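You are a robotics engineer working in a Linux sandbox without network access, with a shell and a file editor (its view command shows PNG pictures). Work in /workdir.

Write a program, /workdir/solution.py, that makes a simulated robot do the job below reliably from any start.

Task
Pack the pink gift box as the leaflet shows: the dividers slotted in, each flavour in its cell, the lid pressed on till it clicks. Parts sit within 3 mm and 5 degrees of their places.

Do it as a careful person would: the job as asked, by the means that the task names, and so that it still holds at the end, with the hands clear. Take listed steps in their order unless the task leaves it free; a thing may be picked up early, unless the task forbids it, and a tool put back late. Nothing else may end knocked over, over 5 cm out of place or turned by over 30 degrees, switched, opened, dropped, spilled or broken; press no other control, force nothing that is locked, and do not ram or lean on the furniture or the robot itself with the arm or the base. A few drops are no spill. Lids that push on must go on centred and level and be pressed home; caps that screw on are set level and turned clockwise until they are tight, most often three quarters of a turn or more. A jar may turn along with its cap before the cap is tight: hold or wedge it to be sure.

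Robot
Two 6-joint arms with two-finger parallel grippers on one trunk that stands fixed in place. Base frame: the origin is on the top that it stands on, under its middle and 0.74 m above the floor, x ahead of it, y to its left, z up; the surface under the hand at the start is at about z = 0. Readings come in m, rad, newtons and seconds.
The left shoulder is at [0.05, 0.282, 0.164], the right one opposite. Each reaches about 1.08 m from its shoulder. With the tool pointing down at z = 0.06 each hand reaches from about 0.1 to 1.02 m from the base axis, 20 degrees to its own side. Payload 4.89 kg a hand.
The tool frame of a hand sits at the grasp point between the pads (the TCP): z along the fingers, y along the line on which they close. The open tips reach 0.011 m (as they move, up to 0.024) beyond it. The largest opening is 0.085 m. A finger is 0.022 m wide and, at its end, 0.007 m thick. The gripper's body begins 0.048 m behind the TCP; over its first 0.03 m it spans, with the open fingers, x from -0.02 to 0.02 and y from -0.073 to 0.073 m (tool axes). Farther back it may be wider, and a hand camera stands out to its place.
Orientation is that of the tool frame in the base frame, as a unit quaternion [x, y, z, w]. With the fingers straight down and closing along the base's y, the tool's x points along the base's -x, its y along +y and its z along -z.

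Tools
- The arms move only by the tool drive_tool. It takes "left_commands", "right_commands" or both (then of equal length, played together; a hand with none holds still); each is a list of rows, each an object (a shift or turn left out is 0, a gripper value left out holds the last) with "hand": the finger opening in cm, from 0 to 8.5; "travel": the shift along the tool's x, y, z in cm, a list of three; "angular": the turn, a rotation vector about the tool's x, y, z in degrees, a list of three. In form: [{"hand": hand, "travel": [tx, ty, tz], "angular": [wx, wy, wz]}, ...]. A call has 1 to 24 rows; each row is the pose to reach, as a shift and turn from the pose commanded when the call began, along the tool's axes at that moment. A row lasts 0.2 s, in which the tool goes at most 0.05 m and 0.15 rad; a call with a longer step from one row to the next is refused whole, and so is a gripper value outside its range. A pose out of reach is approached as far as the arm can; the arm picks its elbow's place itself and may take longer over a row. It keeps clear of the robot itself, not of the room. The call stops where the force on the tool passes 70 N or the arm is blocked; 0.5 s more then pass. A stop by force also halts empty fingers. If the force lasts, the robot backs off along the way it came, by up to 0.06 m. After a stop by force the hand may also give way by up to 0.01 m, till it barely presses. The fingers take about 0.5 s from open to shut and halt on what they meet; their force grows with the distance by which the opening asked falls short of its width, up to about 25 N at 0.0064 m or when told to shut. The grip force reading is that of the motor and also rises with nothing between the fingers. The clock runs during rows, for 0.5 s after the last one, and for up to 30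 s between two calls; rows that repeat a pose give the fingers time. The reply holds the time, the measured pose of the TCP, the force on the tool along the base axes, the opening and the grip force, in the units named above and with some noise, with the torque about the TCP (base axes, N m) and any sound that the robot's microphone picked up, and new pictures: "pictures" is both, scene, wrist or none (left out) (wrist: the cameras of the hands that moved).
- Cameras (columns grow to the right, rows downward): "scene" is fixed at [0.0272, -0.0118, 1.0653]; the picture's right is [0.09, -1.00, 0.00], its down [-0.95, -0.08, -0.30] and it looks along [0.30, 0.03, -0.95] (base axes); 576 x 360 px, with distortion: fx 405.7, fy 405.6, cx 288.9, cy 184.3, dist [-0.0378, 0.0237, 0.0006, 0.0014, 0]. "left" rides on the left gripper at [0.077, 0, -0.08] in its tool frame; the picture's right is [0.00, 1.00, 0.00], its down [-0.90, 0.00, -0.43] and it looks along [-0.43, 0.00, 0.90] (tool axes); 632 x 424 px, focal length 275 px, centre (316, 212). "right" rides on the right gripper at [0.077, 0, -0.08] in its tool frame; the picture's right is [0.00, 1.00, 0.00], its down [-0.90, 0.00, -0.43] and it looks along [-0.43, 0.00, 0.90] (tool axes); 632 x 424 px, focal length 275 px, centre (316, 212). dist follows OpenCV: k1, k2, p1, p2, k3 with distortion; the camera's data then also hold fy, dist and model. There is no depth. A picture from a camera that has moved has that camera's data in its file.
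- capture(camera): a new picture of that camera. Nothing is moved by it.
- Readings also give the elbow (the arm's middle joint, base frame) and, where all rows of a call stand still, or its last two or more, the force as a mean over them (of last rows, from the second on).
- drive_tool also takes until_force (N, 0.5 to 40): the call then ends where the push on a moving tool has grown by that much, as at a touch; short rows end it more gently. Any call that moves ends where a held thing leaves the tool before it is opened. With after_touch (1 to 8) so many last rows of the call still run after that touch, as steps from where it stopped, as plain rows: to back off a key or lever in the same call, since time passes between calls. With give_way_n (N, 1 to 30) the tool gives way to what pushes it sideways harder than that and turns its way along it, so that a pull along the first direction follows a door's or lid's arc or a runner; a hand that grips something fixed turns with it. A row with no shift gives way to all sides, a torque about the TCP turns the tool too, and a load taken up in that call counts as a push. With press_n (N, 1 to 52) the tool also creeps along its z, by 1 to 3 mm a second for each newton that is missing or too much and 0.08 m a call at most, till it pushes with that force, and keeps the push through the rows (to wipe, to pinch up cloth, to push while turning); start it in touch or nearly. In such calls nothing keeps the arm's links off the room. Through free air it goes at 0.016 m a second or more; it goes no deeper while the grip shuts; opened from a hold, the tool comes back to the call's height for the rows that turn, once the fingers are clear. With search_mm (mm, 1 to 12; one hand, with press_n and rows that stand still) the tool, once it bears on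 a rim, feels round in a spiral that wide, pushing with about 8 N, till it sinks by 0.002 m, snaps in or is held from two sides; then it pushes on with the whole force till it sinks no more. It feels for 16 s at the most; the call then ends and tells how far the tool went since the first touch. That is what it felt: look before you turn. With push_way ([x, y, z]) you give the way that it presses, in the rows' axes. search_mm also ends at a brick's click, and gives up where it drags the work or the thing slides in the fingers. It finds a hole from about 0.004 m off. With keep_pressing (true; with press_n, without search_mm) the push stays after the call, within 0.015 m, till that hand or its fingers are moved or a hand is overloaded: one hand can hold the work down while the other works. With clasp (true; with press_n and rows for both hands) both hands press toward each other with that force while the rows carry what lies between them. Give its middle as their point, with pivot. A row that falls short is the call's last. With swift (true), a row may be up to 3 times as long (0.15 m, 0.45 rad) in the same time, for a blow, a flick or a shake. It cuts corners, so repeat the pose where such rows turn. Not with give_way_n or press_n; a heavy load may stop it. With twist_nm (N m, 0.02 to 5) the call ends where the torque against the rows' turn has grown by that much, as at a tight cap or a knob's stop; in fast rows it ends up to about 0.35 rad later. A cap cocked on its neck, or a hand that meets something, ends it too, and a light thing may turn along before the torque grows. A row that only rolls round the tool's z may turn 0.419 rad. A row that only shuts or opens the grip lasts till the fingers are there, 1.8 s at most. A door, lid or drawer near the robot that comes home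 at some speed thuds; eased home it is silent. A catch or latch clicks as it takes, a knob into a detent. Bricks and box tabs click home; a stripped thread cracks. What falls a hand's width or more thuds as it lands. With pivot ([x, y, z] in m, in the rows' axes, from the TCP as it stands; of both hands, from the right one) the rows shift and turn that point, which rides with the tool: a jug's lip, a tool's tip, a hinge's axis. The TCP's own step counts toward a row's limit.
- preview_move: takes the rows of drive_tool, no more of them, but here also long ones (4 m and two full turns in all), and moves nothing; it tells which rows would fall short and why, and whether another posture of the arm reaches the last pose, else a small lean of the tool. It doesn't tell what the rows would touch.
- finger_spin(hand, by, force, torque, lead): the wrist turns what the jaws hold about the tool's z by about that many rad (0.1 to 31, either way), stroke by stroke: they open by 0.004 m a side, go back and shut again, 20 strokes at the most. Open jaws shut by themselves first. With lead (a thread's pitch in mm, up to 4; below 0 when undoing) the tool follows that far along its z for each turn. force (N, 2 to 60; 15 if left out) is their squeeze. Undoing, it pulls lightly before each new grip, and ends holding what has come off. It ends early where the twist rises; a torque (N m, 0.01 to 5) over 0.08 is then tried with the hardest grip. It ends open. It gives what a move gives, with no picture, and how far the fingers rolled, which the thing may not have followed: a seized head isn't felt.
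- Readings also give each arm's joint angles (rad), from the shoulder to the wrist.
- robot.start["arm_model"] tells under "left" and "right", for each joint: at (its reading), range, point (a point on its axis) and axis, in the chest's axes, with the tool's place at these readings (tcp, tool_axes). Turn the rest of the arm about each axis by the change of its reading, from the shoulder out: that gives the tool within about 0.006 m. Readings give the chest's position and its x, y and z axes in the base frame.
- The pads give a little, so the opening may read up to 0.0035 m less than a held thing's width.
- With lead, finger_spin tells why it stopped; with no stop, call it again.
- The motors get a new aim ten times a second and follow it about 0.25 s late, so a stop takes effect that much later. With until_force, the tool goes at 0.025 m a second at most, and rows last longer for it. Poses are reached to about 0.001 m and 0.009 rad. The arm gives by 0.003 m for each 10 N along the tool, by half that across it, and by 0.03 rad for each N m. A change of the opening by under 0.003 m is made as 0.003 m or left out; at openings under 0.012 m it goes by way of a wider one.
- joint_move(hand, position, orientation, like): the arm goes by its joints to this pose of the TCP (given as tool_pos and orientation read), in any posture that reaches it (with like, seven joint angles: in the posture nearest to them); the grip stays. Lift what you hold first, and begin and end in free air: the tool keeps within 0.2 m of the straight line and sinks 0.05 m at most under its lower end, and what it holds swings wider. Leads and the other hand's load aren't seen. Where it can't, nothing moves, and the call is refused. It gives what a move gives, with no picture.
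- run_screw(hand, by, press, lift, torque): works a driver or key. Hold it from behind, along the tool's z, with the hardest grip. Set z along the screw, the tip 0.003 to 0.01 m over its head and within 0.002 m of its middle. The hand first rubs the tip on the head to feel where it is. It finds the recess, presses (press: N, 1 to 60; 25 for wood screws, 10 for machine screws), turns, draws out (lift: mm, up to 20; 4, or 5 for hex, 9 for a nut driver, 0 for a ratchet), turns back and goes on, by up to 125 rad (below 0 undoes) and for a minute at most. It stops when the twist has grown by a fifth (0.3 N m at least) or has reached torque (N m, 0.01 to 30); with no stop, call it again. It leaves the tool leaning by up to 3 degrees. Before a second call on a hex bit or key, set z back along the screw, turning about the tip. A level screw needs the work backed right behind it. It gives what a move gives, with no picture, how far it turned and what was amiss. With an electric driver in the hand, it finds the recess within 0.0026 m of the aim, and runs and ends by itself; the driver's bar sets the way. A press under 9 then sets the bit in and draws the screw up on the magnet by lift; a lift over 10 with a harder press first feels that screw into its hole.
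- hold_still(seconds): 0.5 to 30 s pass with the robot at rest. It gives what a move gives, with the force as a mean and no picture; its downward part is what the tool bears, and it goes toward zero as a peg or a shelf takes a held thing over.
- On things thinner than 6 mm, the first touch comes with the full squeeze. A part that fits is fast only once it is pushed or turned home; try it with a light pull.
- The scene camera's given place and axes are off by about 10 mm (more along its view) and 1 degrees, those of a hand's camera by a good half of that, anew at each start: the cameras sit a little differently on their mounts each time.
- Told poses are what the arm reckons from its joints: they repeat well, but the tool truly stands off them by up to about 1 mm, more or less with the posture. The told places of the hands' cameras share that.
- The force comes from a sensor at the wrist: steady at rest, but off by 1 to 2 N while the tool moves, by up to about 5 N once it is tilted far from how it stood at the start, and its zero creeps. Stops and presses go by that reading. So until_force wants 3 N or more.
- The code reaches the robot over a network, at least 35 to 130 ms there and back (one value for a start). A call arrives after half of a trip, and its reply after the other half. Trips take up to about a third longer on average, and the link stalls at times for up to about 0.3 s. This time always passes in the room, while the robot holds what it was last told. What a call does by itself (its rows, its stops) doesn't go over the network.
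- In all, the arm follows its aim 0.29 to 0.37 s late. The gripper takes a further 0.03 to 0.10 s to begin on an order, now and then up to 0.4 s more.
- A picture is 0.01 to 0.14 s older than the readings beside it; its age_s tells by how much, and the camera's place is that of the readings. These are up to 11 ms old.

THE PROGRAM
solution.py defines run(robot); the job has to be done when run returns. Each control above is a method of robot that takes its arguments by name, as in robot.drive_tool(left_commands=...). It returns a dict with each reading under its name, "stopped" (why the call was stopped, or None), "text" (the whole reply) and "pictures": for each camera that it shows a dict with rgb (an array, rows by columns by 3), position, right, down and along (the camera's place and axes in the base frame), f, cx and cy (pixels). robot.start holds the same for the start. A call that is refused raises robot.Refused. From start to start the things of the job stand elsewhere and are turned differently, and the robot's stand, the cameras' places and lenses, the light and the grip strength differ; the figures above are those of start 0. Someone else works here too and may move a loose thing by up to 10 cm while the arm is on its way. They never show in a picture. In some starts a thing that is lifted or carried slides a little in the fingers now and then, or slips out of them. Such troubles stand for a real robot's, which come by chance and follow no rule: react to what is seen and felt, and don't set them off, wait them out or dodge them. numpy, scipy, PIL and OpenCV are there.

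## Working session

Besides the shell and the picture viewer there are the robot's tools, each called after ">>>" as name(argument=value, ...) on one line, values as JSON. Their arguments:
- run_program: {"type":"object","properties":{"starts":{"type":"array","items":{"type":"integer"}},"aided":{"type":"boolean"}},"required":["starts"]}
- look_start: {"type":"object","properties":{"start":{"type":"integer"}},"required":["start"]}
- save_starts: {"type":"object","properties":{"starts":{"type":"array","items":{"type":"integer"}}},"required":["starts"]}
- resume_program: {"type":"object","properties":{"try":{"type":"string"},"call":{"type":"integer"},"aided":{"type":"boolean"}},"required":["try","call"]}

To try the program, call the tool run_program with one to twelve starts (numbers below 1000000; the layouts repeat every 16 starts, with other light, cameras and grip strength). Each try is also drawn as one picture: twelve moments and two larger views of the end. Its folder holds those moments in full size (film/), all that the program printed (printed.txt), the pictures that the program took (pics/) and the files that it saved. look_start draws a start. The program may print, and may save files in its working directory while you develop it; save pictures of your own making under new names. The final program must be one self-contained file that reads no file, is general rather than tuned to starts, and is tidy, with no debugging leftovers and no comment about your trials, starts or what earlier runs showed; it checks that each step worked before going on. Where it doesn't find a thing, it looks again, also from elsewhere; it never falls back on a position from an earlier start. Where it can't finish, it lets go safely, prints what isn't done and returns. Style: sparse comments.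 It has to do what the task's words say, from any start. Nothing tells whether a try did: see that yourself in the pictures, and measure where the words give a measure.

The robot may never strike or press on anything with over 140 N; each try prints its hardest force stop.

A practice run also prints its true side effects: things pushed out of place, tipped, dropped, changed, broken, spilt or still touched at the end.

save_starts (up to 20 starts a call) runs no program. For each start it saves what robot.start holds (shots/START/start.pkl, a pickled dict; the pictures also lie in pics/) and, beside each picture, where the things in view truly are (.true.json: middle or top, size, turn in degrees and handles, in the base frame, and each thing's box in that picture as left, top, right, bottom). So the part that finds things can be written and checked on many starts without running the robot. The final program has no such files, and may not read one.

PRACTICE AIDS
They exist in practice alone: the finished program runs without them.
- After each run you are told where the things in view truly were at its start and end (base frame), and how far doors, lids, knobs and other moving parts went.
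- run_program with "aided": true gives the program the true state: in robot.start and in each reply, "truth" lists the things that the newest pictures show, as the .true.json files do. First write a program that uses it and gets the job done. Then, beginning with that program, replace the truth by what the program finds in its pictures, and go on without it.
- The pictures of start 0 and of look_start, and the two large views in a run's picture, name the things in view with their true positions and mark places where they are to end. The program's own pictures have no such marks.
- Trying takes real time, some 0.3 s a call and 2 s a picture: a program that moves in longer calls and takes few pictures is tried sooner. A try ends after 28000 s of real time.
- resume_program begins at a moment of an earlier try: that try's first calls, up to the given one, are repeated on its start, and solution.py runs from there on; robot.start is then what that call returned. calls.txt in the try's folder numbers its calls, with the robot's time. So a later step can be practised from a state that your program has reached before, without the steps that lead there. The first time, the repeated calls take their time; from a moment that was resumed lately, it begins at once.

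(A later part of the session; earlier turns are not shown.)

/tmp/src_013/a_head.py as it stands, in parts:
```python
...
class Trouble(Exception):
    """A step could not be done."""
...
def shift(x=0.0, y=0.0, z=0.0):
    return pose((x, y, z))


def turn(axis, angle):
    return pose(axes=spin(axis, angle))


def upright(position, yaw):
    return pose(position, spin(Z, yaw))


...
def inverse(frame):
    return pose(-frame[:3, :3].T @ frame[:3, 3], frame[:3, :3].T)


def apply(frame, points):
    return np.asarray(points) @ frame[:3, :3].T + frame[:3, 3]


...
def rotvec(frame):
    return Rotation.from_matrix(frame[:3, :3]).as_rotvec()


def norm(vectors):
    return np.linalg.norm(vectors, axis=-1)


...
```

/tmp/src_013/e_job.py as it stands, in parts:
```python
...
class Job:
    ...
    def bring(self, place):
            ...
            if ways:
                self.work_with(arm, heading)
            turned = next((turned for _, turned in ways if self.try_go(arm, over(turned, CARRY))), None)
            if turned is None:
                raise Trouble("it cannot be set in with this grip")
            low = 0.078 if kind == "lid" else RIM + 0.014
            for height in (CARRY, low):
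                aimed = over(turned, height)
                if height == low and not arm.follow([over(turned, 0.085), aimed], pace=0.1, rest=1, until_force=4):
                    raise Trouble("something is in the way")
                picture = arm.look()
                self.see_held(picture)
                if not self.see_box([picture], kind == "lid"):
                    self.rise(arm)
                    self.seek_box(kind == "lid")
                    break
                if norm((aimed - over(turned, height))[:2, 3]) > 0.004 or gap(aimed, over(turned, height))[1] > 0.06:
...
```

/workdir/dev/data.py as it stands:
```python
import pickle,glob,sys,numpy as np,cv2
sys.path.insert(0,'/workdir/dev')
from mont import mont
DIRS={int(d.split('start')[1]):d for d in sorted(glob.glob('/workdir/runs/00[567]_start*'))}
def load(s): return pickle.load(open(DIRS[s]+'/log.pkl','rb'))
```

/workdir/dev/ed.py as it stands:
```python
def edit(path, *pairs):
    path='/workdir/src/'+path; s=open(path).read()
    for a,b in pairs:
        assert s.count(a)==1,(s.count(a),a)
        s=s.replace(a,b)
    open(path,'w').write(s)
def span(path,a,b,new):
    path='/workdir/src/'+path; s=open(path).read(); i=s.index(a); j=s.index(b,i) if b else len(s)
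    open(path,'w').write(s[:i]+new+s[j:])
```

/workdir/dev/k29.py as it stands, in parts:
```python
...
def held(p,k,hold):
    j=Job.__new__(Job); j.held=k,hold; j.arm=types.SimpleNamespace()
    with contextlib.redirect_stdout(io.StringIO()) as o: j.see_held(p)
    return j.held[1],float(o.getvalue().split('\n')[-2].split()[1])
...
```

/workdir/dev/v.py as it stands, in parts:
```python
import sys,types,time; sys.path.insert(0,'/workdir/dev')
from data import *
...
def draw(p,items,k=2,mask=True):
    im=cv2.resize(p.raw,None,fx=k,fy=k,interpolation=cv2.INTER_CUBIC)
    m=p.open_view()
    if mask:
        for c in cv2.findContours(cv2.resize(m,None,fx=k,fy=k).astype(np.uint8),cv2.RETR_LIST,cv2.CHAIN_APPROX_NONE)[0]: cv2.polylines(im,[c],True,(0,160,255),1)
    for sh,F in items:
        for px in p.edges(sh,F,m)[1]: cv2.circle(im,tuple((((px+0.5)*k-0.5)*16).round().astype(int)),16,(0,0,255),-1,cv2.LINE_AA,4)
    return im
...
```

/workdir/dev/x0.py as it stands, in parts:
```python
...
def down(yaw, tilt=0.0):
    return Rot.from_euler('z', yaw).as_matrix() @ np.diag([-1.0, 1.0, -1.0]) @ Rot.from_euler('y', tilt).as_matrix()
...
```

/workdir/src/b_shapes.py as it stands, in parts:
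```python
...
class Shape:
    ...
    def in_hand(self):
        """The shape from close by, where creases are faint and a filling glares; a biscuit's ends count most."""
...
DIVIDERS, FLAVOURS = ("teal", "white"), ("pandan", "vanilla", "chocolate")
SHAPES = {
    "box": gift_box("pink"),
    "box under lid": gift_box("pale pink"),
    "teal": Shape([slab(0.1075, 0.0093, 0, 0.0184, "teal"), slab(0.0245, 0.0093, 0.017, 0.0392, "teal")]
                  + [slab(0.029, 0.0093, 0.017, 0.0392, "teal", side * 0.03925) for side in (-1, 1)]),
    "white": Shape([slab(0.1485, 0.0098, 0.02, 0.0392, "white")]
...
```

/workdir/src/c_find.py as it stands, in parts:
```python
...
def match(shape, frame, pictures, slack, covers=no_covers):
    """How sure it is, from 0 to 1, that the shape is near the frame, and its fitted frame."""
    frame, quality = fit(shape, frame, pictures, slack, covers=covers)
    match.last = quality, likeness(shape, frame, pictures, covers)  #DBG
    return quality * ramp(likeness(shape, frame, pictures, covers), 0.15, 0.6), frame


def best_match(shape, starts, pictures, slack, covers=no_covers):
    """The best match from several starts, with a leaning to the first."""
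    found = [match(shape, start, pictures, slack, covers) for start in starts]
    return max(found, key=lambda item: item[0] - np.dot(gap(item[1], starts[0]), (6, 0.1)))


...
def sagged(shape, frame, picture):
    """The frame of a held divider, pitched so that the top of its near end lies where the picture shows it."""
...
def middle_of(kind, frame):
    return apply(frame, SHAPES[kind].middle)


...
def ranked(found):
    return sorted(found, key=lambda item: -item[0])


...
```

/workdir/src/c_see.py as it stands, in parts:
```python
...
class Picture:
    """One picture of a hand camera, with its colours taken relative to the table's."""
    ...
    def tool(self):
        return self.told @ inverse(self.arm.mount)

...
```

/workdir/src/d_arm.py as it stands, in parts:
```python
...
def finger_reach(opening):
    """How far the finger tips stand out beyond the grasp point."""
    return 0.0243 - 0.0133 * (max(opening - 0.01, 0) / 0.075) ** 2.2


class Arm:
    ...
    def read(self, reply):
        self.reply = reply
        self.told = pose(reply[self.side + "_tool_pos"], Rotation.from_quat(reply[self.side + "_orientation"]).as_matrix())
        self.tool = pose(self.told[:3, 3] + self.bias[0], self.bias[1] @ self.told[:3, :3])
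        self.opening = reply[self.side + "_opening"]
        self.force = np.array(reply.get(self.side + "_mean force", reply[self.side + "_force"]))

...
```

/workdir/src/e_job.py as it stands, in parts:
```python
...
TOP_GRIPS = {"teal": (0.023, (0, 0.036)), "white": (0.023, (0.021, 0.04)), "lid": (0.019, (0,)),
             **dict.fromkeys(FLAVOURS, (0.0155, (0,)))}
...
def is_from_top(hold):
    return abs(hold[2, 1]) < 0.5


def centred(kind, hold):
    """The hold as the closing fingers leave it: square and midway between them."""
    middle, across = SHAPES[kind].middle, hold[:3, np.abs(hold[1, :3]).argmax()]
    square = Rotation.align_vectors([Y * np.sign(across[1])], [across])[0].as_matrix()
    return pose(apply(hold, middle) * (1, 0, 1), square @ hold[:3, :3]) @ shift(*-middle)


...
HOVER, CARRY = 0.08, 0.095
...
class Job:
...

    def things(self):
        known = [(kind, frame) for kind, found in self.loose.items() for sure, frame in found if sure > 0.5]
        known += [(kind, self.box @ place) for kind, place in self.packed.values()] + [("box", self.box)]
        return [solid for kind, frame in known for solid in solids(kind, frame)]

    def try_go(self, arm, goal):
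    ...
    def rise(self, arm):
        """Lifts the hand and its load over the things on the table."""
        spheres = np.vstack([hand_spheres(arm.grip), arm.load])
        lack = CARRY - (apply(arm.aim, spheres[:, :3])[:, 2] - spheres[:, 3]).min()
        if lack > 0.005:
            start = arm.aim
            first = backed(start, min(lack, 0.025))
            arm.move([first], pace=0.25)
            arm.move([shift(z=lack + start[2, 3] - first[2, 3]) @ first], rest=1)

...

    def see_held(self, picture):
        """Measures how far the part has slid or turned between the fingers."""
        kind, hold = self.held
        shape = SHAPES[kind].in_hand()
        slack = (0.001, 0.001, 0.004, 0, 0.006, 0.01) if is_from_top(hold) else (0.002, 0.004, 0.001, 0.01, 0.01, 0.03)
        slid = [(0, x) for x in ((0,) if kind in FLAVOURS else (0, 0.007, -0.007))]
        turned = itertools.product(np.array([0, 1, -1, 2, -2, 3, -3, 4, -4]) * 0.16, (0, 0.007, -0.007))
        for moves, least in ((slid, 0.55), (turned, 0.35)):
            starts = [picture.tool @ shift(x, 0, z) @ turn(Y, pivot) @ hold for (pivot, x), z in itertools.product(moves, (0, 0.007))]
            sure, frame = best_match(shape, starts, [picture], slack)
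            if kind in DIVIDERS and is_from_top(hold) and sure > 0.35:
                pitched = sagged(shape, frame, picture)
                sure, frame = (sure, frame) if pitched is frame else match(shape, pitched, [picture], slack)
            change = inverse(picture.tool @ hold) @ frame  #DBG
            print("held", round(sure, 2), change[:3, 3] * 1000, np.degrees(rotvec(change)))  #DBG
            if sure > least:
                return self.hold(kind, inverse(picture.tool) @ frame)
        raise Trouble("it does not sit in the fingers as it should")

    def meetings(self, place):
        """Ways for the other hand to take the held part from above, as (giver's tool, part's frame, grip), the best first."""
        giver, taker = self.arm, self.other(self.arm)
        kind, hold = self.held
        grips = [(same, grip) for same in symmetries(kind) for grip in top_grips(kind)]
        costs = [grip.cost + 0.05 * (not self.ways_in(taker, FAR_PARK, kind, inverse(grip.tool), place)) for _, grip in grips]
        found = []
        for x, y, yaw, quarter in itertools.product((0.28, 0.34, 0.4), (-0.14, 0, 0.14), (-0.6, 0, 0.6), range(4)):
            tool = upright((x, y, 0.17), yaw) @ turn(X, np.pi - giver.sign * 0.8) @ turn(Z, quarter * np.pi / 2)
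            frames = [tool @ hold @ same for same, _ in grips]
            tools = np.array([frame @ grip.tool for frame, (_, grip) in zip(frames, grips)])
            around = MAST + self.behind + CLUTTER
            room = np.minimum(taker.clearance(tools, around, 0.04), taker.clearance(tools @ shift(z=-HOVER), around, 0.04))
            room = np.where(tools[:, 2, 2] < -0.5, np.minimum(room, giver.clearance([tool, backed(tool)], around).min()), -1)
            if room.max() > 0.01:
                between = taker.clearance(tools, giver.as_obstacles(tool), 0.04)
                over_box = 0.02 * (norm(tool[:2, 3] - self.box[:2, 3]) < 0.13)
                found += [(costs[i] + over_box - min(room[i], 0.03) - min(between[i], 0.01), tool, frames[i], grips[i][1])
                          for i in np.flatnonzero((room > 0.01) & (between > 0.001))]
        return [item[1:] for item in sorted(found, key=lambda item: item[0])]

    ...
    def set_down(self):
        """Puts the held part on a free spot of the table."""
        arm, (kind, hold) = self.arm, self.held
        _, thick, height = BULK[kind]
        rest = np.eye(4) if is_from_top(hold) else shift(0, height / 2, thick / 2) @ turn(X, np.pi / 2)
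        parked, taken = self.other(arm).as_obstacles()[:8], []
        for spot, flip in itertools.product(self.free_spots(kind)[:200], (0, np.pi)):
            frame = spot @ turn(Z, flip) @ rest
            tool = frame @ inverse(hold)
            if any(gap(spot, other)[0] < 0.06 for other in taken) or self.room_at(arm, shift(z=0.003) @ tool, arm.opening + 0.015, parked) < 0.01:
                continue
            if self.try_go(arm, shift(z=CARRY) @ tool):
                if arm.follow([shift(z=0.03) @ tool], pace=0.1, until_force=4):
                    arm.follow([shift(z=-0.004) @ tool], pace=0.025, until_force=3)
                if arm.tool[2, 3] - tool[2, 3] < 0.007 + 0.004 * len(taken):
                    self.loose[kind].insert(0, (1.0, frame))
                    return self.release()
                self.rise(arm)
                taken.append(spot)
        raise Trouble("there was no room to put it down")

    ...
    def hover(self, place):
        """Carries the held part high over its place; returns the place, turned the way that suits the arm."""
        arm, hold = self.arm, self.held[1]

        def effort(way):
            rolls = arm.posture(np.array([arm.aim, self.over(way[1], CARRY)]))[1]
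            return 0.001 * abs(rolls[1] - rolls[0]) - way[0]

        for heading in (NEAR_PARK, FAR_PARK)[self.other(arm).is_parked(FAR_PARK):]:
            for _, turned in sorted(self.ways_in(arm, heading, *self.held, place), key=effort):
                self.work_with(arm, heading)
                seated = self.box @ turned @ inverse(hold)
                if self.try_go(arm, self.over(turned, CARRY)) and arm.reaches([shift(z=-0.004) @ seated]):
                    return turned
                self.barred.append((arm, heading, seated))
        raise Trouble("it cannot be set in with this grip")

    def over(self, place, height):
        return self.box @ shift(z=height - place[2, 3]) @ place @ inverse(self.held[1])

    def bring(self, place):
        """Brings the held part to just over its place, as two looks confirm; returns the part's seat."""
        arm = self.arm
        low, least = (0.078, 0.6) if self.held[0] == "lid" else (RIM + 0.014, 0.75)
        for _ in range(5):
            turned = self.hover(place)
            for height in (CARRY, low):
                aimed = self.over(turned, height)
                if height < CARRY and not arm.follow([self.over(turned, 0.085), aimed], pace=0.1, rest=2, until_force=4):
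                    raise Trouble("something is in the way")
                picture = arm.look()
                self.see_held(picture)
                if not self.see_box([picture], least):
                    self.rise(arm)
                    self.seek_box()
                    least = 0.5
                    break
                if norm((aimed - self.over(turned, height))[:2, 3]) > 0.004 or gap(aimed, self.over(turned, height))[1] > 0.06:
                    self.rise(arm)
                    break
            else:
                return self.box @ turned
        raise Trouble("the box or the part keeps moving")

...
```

```bash
cd /workdir && cp -r src src_v2 && cat dev/ed.py && cat > /tmp/e1.py <<'E'
import sys; sys.path.insert(0,'/workdir/dev')
from ed import *
s=open('/workdir/src/e_job.py').read()
a=s.index('    def see_held(self, picture):'); b=s.index('    def meetings(self, place):')
new='''    def see_held(self, picture):
        """Measures how far the part has slid or turned between the fingers."""
        kind, hold = self.held
        shape, along = SHAPES[kind].in_hand(), (0, 0.007, -0.007)

        def matched(moves, sway):
            slack = (0.001, 0.001, 0.004, 0, sway, 0.01) if is_from_top(hold) else (0.002, 0.004, 0.001, 0.01, 0.01, 0.03)
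            starts = [picture.tool @ shift(x, 0, z) @ turn(Y, pivot) @ hold for pivot, x, z in itertools.product(*moves)]
            sure, frame = best_match(shape, starts, [picture], slack)
            pitched = sagged(shape, frame, picture) if kind in DIVIDERS and is_from_top(hold) and sure > 0.35 else frame
            sure, frame = (sure, frame) if pitched is frame else match(shape, pitched, [picture], slack)
            change = inverse(picture.tool @ hold) @ frame  #DBG
            print("held", round(sure, 2), change[:3, 3] * 1000, np.degrees(rotvec(change)))  #DBG
            return sure, frame

        sure, frame = matched(([0], along[:1 if kind in FLAVOURS else 3], (0, 0.007)), 0.006)
        if sure < (0.55 if kind in FLAVOURS else 0.85):
            pivots = np.array([0, 1, -1, 2, -2, 3, -3, 4, -4]) * 0.16
            wide = matched((pivots, along, np.arange(0, TOP_GRIPS[kind][0], 0.007)), SWAY)
            if sure < 0.55 or wide[0] > sure + 0.17:
                sure, frame = wide
        if sure < 0.35:
            raise Trouble("it does not sit in the fingers as it should")
        self.hold(kind, inverse(picture.tool) @ frame)

'''
open('/workdir/src/e_job.py','w').write(s[:a]+new+s[b:])
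E
python3 /tmp/e1.py && cd dev && cat > k44.py <<'E'
import sys,io,contextlib; sys.path.insert(0,'/workdir/dev')
from off import *
import v
cal=pickle.load(open('/tmp/cal69.pkl','rb')); run='026_start69'
a=types.SimpleNamespace(mount=cal['right'][0],lens=cal['right'][1],calibrated=True,side='right')
f=glob.glob(f'/workdir/runs/{run}/pics/171_*t.png')[0]
p=Picture(a,dict(json.load(open(f[:-3]+'json')),rgb=cv2.imread(f)[...,::-1].copy()),0.0099)
box=upright((0.41,0.016,0),np.radians(117))
hold=centred('white',inverse(p.tool)@box@shift(0,-0.0185,0.095))
cases=[(p,hold,(0.429,0.021,0.086))]
for l in pickle.load(open('/tmp/held/020_start1.pkl','rb')):
    if l['i']==86:
        a=types.SimpleNamespace(mount=l['mount'],lens=l['lens'],calibrated=True,side=l['side'])
        q=Picture(a,l['pic'],l['opening']); cases.append((q,l['held'][1],max((t['centre'] for t in l['truth'] if kind(t)=='white'),key=lambda c:c[2])))
class A: pass
for sway in (0.006,0.03,0.06):
  v.SWAY=sway
  for p,hold,c in cases:
    j=Job.__new__(Job); j.arm=A(); j.held=('white',hold); t=time.time(); j.see_held(p); f=p.tool@j.held[1]
    print(sway,'err',(middle_of('white',f)-c)*1000,np.degrees(np.arcsin(f[2,0])),time.time()-t)
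E
python3 k44.py
```

```text
def edit(path, *pairs):
    path='/workdir/src/'+path; s=open(path).read()
    for a,b in pairs:
        assert s.count(a)==1,(s.count(a),a)
        s=s.replace(a,b)
    open(path,'w').write(s)
def span(path,a,b,new):
    path='/workdir/src/'+path; s=open(path).read(); i=s.index(a); j=s.index(b,i) if b else len(s)
    open(path,'w').write(s[:i]+new+s[j:])
held 0.66 [-5.38 -0.58  4.64] [ 0.01 -5.05  0.21]
held 0.74 [ 0.68 -0.47  7.2 ] [ -0.03 -18.42   0.19]
0.006 err [ 1.63 -2.47 33.17] 5.049960440507063 1.3535571098327637
held 0.6 [-0.24  1.31  5.61] [-0.   -5.04  0.31]
held 0.83 [14.38  1.06 13.22] [  0.05 -41.73  -0.19]
0.006 err [-4.49 -5.36 24.86] 41.790638229437484 1.4214508533477783
held 0.66 [-5.38 -0.58  4.64] [ 0.01 -5.05  0.21]
held 0.92 [-11.63  -0.3  -22.56] [ 0.07 22.42  0.35]
0.03 err [0.02 0.02 4.56] -22.417076346867525 1.3541865348815918
held 0.6 [-0.24  1.31  5.61] [-0.   -5.04  0.31]
held 0.83 [14.29  1.02 13.36] [  0.06 -42.04  -0.22]
0.03 err [-4.35 -5.47 24.93] 42.09927434148787 1.5572257041931152
held 0.66 [-5.38 -0.58  4.64] [ 0.01 -5.05  0.21]
held 0.93 [-11.66  -0.31 -22.63] [ 0.07 22.47  0.34]
0.06 err [0.04 0.02 4.48] -22.469303721132736 1.3373844623565674
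held 0.6 [-0.24  1.31  5.61] [-0.   -5.04  0.31]
held 0.83 [14.23  0.99 13.4 ] [  0.07 -42.96  -0.25]
0.06 err [-4.15 -5.69 24.75] 43.02135031373884 1.4538114070892334
```

```bash
cd /workdir/dev && cat > k45.py <<'E'
import sys,io,contextlib; sys.path.insert(0,'/workdir/dev')
from off import *
import v
v.SWAY=0.06
class A: pass
ims=[]
for l in pickle.load(open('/tmp/held/020_start1.pkl','rb')):
    if l['i'] in(86,):
        a=types.SimpleNamespace(mount=l['mount'],lens=l['lens'],calibrated=True,side=l['side'])
        p=Picture(a,l['pic'],l['opening']); p.raw=l['pic']['rgb']; hold=l['held'][1]
        t=max((t for t in l['truth'] if kind(t)=='white'),key=lambda t:t['centre'][2]); print(t,p.tool,hold)
        j=Job.__new__(Job); j.arm=A(); j.held=('white',hold); j.see_held(p); f=p.tool@j.held[1]
        Fs=[upright(t['centre'],np.radians(t['yaw']))@turn(Y,np.radians(s*24))@shift(*-SHAPES['white'].middle) for s in(1,-1)]
        for F in Fs:
            s,g=match(SHAPES['white'].in_hand(),F,[p],(0.001, 0.001, 0.004, 0, 0.03, 0.01)); print(s,match.last,inverse(p.tool)@g,(middle_of('white',g)-t['centre'])*1000)
        ims+=[draw(p,[(SHAPES['white'].in_hand(),F)],3)[100:1100,750:1150] for F in [p.tool@hold,f]+Fs]
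cv2.imwrite('/tmp/a.png',np.hstack(ims)[...,::-1])
E
python3 k45.py
```

```text
{'name': 'long white divider', 'centre': [0.374, 0.033, 0.097], 'size': [0.149, 0.01, 0.04], 'yaw': -52.0, 'tilt': 24, 'foot_top_z': [0.077, 0.118]} [[ 0.61 -0.79 -0.    0.38]
 [-0.79 -0.61 -0.    0.01]
 [-0.    0.   -1.    0.13]
 [ 0.    0.    0.    1.  ]] [[-1.   -0.    0.   -0.02]
 [-0.    1.    0.   -0.  ]
 [-0.    0.   -1.    0.04]
 [ 0.    0.    0.    1.  ]]
held 0.6 [-0.24  1.31  5.61] [-0.   -5.04  0.31]
held 0.83 [14.23  0.99 13.4 ] [  0.07 -42.96  -0.25]
0.7900863 (0.7900863149354345, np.float32(0.9096032)) [[ 0.93 -0.02  0.38 -0.03]
 [-0.02 -1.    0.   -0.01]
 [ 0.38 -0.01 -0.93  0.05]
 [ 0.    0.    0.    1.  ]] [3.09 2.3  3.33]
0.49021357 (0.49021358472976995, np.float32(0.81724805)) [[ 0.93  0.01 -0.38 -0.01]
 [ 0.01 -1.    0.   -0.01]
 [-0.38 -0.01 -0.93  0.06]
 [ 0.    0.    0.    1.  ]] [ 4.42  0.36 -2.36]
```

View /tmp/a.png

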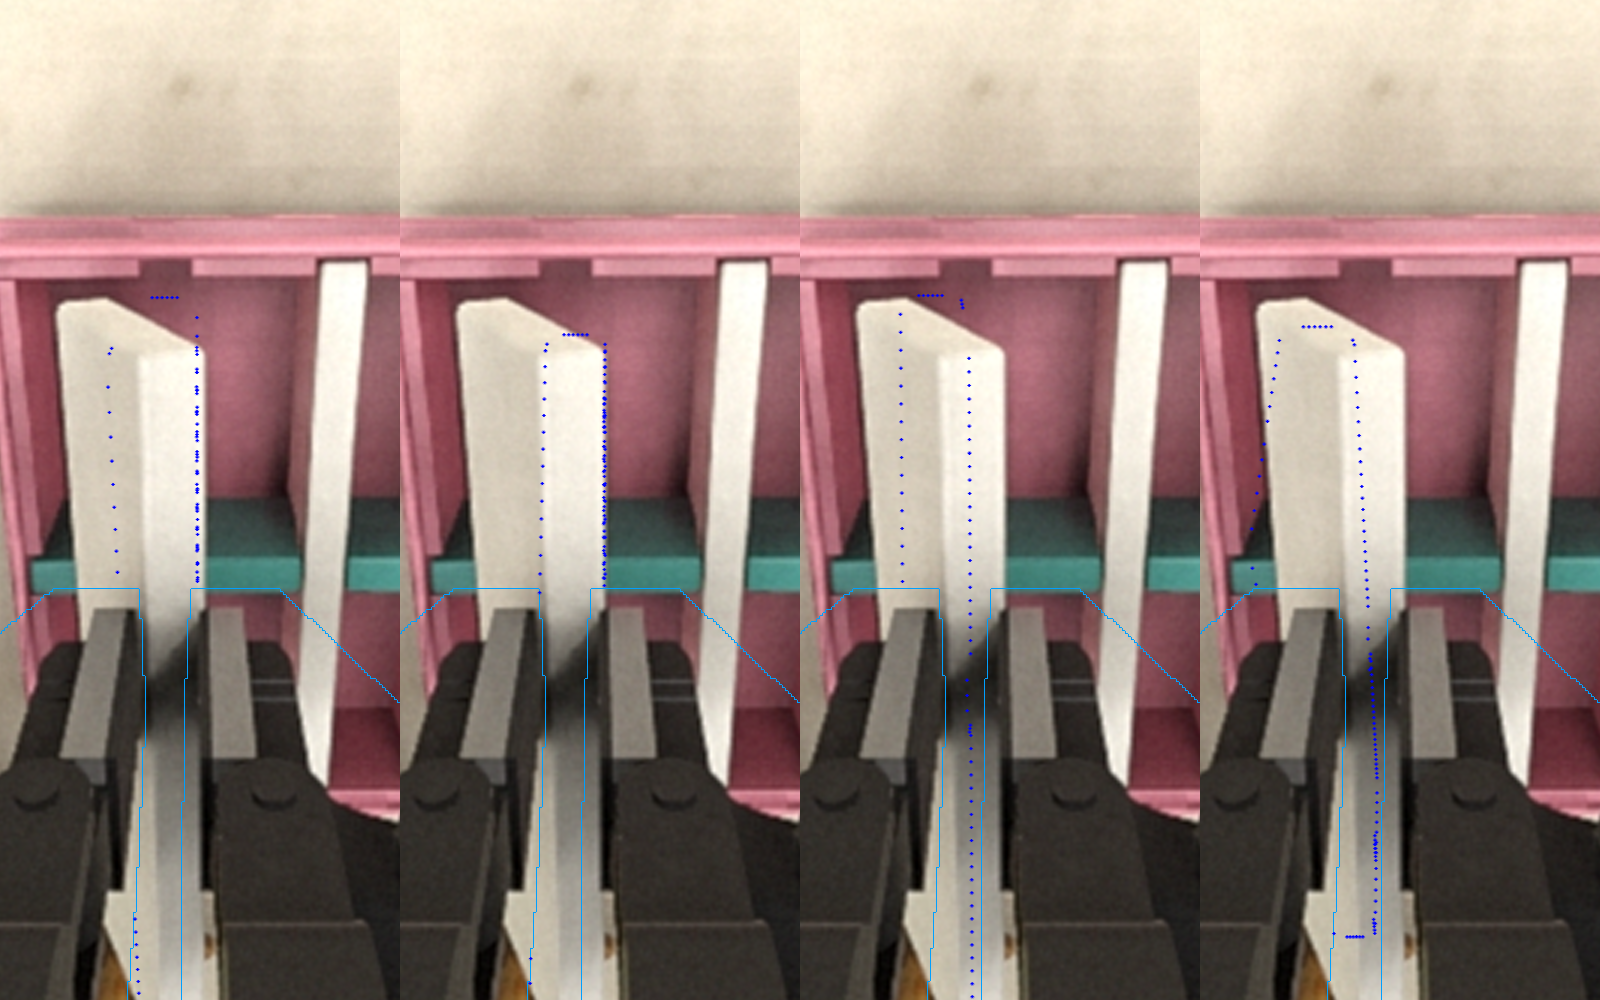

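```bash
cd /workdir/dev && sed -i 's/0.007)), SWAY)/0.007)), 0.03)/' ../src/e_job.py && cat > k46.py <<'E'
import pickle,glob,numpy as np,sys
np.set_printoptions(precision=1,suppress=True,linewidth=160)
def L(t): return {(r['run'],r['i']):r for f in glob.glob(f'/tmp/held_{t}_*.pkl') for r in pickle.load(open(f,'rb'))}
a,b=L(sys.argv[1]),L(sys.argv[2]); n=0
for k in sorted(a):
    x,y=a[k],b[k]
    if x['err'] is None or (x['name']=='hand_over' and np.linalg.norm(x['err'])>40): continue
    n+=len(y['sure'])>1
    if np.linalg.norm(x['err']-y['err'])>0.3 or x['ok']!=y['ok']:
        print(k,x['kind'],x['name'],'tilt',x['tilt'],'| old',x['ok'],x['sure'],x['err'],round(x['mytilt']),'| new',y['ok'],y['sure'],y['err'],round(y['mytilt']))
print('wide searches',n,'of',len(a))
E
export OMP_NUM_THREADS=1 OPENBLAS_NUM_THREADS=1; (python3 k42.py 0 2 new & python3 k42.py 1 2 new; wait); python3 k46.py old new
```

```text
('020_start1', 86) white bring tilt 24 | old True [0.6] [-2.6 -8.1 22.5] 5 | new True [0.6, 0.83] [-4.2 -5.7 25.2] 42
('020_start1', 87) white bring tilt 24 | old True [0.6] [-7.8 -1.4 14.9] 0 | new True [0.6, 0.87] [-4.8 -4.9 26. ] 37
('020_start1', 88) white bring tilt 24 | old True [0.64] [-7.5 -2.1 14.8] 0 | new True [0.64, 0.85] [-5.4 -4.4 18.9] 38
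('020_start15', 151) pandan hand_over tilt 180 | old True [0.18, 0.41] [-2.6 -2.   4.2] 81 | new True [0.18, 0.5] [ -3.5  -0.2 -10.7] 81
('020_start6', 23) teal bring tilt 0 | old True [0.77] [0.9 1.  0.5] 0 | new True [0.77, 0.97] [0.8 1.  1.1] 1
('021_start12', 19) teal bring tilt 0 | old True [0.7] [ 0.6 -0.8 -0.7] 0 | new True [0.7, 0.88] [ 0.7 -0.6 -0.1] 0
wide searches 36 of 769
```

```bash
cd /workdir && cat > /tmp/e2.py <<'E'
import sys; sys.path.insert(0,'/workdir/dev')
from ed import *
span('e_job.py','    def see_held(self, picture):','    def meetings(self, place):','''    def see_held(self, picture):
        """Measures how far the part has slid or turned between the fingers."""
        kind, hold = self.held
        shape, along = SHAPES[kind].in_hand(), (0, 0.007, -0.007)

        def matched(moves, roll, pitch):
            slack = (0.001, 0.001, 0.004, roll, pitch, 0.01) if is_from_top(hold) else (0.002, 0.004, 0.001, 0.01, 0.01, 0.03)
            sure, frame = best_match(shape, [picture.tool @ move @ hold for move in moves], [picture], slack)
            pitched = sagged(shape, frame, picture) if kind in DIVIDERS and is_from_top(hold) and sure > 0.35 else frame
            sure, frame = (sure, frame) if pitched is frame else match(shape, pitched, [picture], slack)
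            change = inverse(picture.tool @ hold) @ frame  #DBG
            print("held", round(sure, 2), change[:3, 3] * 1000, np.degrees(rotvec(change)))  #DBG
            return sure, frame

        sure, frame = matched([shift(x, 0, z) for x in along[:1 if kind in FLAVOURS else 3] for z in (0, 0.007)], 0, 0.006)
        if sure < (0.55 if kind in FLAVOURS else 0.85):
            pivots, depths = np.array([0, 1, -1, 2, -2, 3, -3, 4, -4]) * 0.16, np.arange(4 if kind in DIVIDERS else 2) * 0.007
            found = [matched([shift(x, 0, z) @ turn(Y, pivot) for pivot in pivots for x in along for z in depths], 0, 0.03)]
            if kind in DIVIDERS and is_from_top(hold):
                tip = shift(z=finger_reach(picture.opening))
                at_tip = shift(z=tip[2, 3] - 0.003 - apply(hold, SHAPES[kind].top * Z)[2])
                found.append(matched([tip @ turn(X, roll) @ inverse(tip) @ at_tip for roll in (0.2, -0.2, 0.4, -0.4)], 0.03, 0.03))
            if sure < 0.55 or ranked(found)[0][0] > sure + 0.17:
                sure, frame = ranked(found)[0]
        if sure < 0.35:
            raise Trouble("it does not sit in the fingers as it should")
        self.hold(kind, inverse(picture.tool) @ frame)

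''')
edit('e_job.py',
('''    def things(self):
''','''    def carry_height(self):
        """A divider rides higher, as an end of it may swing down."""
        return CARRY + 0.04 * bool(self.held and self.held[0] in DIVIDERS)

    def things(self):
'''),
("lack = CARRY - (apply","lack = self.carry_height() - (apply"),
("if self.try_go(arm, shift(z=CARRY) @ tool):","if self.try_go(arm, shift(z=self.carry_height()) @ tool):"),
("self.over(way[1], CARRY)]))[1]","self.over(way[1], height)]))[1]"),
("        arm, hold = self.arm, self.held[1]\n\n        def effort","        arm, hold, height = self.arm, self.held[1], self.carry_height()\n\n        def effort"),
("self.try_go(arm, self.over(turned, CARRY))","self.try_go(arm, self.over(turned, height))"),
("for height in (CARRY, low):","for height in (self.carry_height(), low):"),
("if height < CARRY and not","if height == low and not"),
)
E
python3 /tmp/e2.py; grep -n CARRY src/e_job.py; cd dev; sed -i 's/for sway in (0.006,0.03,0.06)/for sway in (0,)/' k44.py; python3 k44.py; cat drop2.py boxmove.py; cat ../build.sh; cat res.py
```

```text
71:HOVER, CARRY = 0.08, 0.095
112:        return CARRY + 0.04 * bool(self.held and self.held[0] in DIVIDERS)
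376:                lifted = arm.clearance([shift(z=CARRY) @ tool], MAST + parked, grip.width, load_spheres(kind, hold))[0]
held 0.66 [-5.38 -0.58  4.64] [ 0.01 -5.05  0.21]
held 0.92 [-11.63  -0.3  -22.56] [ 0.07 22.42  0.35]
held 0.42 [  0.02  -6.07 -17.63] [-9.05 -1.08  0.21]
0 err [0.02 0.02 4.56] -22.417076346867525 1.3311657905578613
held 0.6 [-0.24  1.31  5.61] [-0.   -5.04  0.31]
held 0.83 [14.29  1.02 13.36] [  0.06 -42.04  -0.22]
held 0.93 [  2.84 -12.87 -10.8 ] [-22.73  -0.54   0.79]
0 err [-0.29 -0.45  4.28] 0.4405828869387266 1.502058744430542

_fetch, DROPPED = Job.fetch, set()
def fetch(self, kind, place):
    _fetch(self, kind, place)
    step = len(self.packed)
    if step in DROPPED or step not in DROP_STEPS: return
    DROPPED.add(step)
    rng = np.random.default_rng(int(self.box[0, 3] * 1e3) + step)
    arm = self.arm
    far = rng.choice([0.006, 0.015, 0.025]); a = rng.uniform(0, 7)
    goal = shift(far * np.cos(a), far * np.sin(a), -0.015) @ arm.aim @ nudge(np.r_[0, 0, 0, rng.normal(0, 1, 3) * (0.04, 0.04, 0.03 + 5 * far)])
    self.try_go(arm, goal)
    arm.load = NO_LOAD
    arm.set_grip(0.085)
    raise Trouble("DROPPED")
Job.fetch = fetch
DROP_STEPS = range(10)

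_set_in = Job.set_in
DONE = set()
def set_in(self, place):
    step = len(self.packed)
    if step in (0, 2, 4, 8, 9) and step not in DONE:
        DONE.add(step); r = np.random.default_rng(step + int(self.box[0, 3] * 1000))
        way = unit(np.r_[WORK_MIDDLE + r.normal(size=2) * 0.1 - self.box[:2, 3], 0]); far = r.uniform(0.015, 0.1)
        self.box = shift(*way * far) @ self.box @ turn(Z, r.uniform(-0.4, 0.4)); print('FAKE box moved', step, way * far * 1000)
    return _set_in(self, place)
Job.set_in = set_in
#!/bin/bash
cd /workdir
if [ "$1" = final ]; then cat src/a_head.py src/b_shapes.py src/c_see.py src/c_find.py src/d_arm.py src/e_job.py | grep -v '#DBG$' > solution.py
else cat src/a_head.py src/b_shapes.py src/c_see.py src/c_find.py src/d_arm.py src/e_job.py dev/wrap.py > solution.py; fi
python -m py_compile solution.py && wc -l solution.py
"""res.py RUN...: one compact line per event of interest"""
import sys,re,glob
for d in sorted(sum((glob.glob('/workdir/runs/'+a+'*') for a in sys.argv[1:]),[])):
    try: L=open(d+'/out.txt').read().split('\n')
    except Exception: print(d,'no out'); continue
    out=[];taps=prev=0
    def flush():
        global taps,prev
        if taps>1: out.append(f'taps{taps-1}')
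        if prev: out.append(f'P{prev}')
        taps=prev=0
    for l in L:
        l=re.sub(r'(\[\d+/\d+\] *)+',lambda m:m.group(0).split()[-1]+' ',l); at=(re.findall(r'\[(\d+/\d+)\]',l) or [''])[0]; l=re.sub(r'\[\d+/\d+\] *','',l).strip()
        if at: last=at
        if l.startswith('=='): flush(); out.append('|'+l[3:7])
        elif l.startswith('in '): taps+=1
        elif l.startswith('PREVIEW'): prev+=1
        elif l.startswith('plan'): w=l.split(); out.append(w[2][0].upper()+('f' if w[3]=='2.65' else '')+('e' if float(w[4])>=0.1 else ''))
        elif l.startswith(('seated',)):
            q=float(l.split()[2]); flush()
            if q<0.6: out.append(f'seat{q}')
        elif l.startswith('held'):
            if float(l.split()[1])<0.65: out.append('held'+l.split()[1])
        elif l.startswith('box'):
            if float(l.split()[1])<0.8: out.append('box'+l.split()[1])
        elif l.startswith('close'):
            if float(l.split()[1])<0.65: out.append('close'+l.split()[1])
        elif l.startswith('lid ') :
            if 'snap' in l and 'snap' not in out[-1]: out.append('snap@'+re.findall(r'\[(.*?)\]',l)[1].split()[-1])
        elif l.startswith(('noted','gripped','leaflet','calibrated','handover')) or not l or 'heard' in l and 'snap' in l: pass
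        elif l.startswith(('File','~','self.','job.','return','try')): pass
        else: out.append(f'<{last} '+re.sub(r' +',' ',l)[:70]+'>')
    flush(); print(d.split('/')[-1],' '.join(out))
```

```bash
cd /workdir && cat > /tmp/e3.py <<'E'
import sys; sys.path.insert(0,'/workdir/dev')
from ed import *
span('e_job.py','    def see_held(self, picture):','    def meetings(self, place):','''    def see_held(self, picture):
        """Measures how far the part has slid or turned between the fingers."""
        kind, hold = self.held
        shape, along = SHAPES[kind].in_hand(), (0, 0.007, -0.007)
        may_swing = kind in DIVIDERS and is_from_top(hold)

        def matched(moves, sway):
            slack = (0.001, 0.001, 0.004, sway, 0.006 + sway, 0.01) if is_from_top(hold) else (0.002, 0.004, 0.001, 0.01, 0.01, 0.03)
            sure, frame = best_match(shape, [picture.tool @ move @ hold for move in moves], [picture], slack)
            pitched = sagged(shape, frame, picture) if may_swing and sure > 0.35 else frame
            sure, frame = (sure, frame) if pitched is frame else match(shape, pitched, [picture], slack)
            change = inverse(picture.tool @ hold) @ frame  #DBG
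            print("held", round(sure, 2), change[:3, 3] * 1000, np.degrees(rotvec(change)))  #DBG
            return sure, frame

        sure, frame = matched([shift(x, 0, z) for x in along[:1 if kind in FLAVOURS else 3] for z in (0, 0.007)], 0)
        if sure < (0.85 if may_swing else 0.55):
            pivots, depths = np.array([0, 1, -1, 2, -2, 3, -3, 4, -4]) * 0.16, np.arange(4 if may_swing else 2) * 0.007
            moves = [shift(x, 0, z) @ turn(Y, pivot) for pivot in pivots for x in along for z in depths]
            if may_swing:
                tips, top = finger_reach(picture.opening), apply(hold, shape.top * Z)[2]
                moves += [shift(z=tips) @ turn(X, roll) @ shift(z=-0.003 - top) for roll in (0.2, -0.2, 0.4, -0.4)]
            wide = matched(moves, 0.025 * may_swing)
            if sure < 0.55 or wide[0] > sure + 0.17:
                sure, frame = wide
        if sure < 0.35:
            raise Trouble("it does not sit in the fingers as it should")
        self.hold(kind, inverse(picture.tool) @ frame)

''')
E
python3 /tmp/e3.py; cd dev; python3 k44.py; export OMP_NUM_THREADS=1 OPENBLAS_NUM_THREADS=1; (python3 k42.py 0 2 new & python3 k42.py 1 2 new; wait); python3 k46.py old new
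cat > shallow.py <<'E'

_take, SHALLOW = Job.take, set()
def take(self, arm, kind, frame, grip):
    step = len(self.packed)
    if kind in DIVIDERS and step not in SHALLOW and is_from_top(inverse(grip.tool)):
        SHALLOW.add(step)
        up = np.random.default_rng(int(self.box[0, 3] * 1e3) + step).uniform(0.015, 0.0215)
        print('SHALLOW', round(up * 1000, 1))
        return _take(self, arm, kind, shift(z=up) @ frame, grip)
    return _take(self, arm, kind, frame, grip)
Job.take = take
STEPS = STEPS[:3]
E
cd .. && ./build.sh && cat dev/shallow.py >> solution.py
```

```text
held 0.66 [-5.38 -0.58  4.64] [ 0.01 -5.05  0.21]
held 0.92 [-11.62  -0.42 -22.57] [-0.09 22.43  0.34]
0 err [0.07 0.06 4.54] -22.425123360305655 1.3571197986602783
held 0.6 [-0.24  1.31  5.61] [-0.   -5.04  0.31]
held 0.94 [  2.82 -12.93 -10.96] [-22.76  -0.44   0.76]
0 err [-0.25 -0.41  4.11] 0.34203356330378365 1.4714269638061523
('020_start1', 86) white bring tilt 24 | old True [0.6] [-2.6 -8.1 22.5] 5 | new True [0.6, 0.94] [-0.4 -0.5  4.5] 23
('020_start1', 87) white bring tilt 24 | old True [0.6] [-7.8 -1.4 14.9] 0 | new True [0.6, 0.85] [-4.6 -5.2 26.3] 37
('020_start1', 88) white bring tilt 24 | old True [0.64] [-7.5 -2.1 14.8] 0 | new True [0.64, 1.0] [-0.2  0.8  0.5] 24
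('020_start6', 23) teal bring tilt 0 | old True [0.77] [0.9 1.  0.5] 0 | new True [0.77, 0.96] [0.8 1.  1.1] 1
('021_start12', 19) teal bring tilt 0 | old True [0.7] [ 0.6 -0.8 -0.7] 0 | new True [0.7, 0.9] [ 0.7 -0.6  0. ] 1
wide searches 34 of 769
1714 solution.py
```

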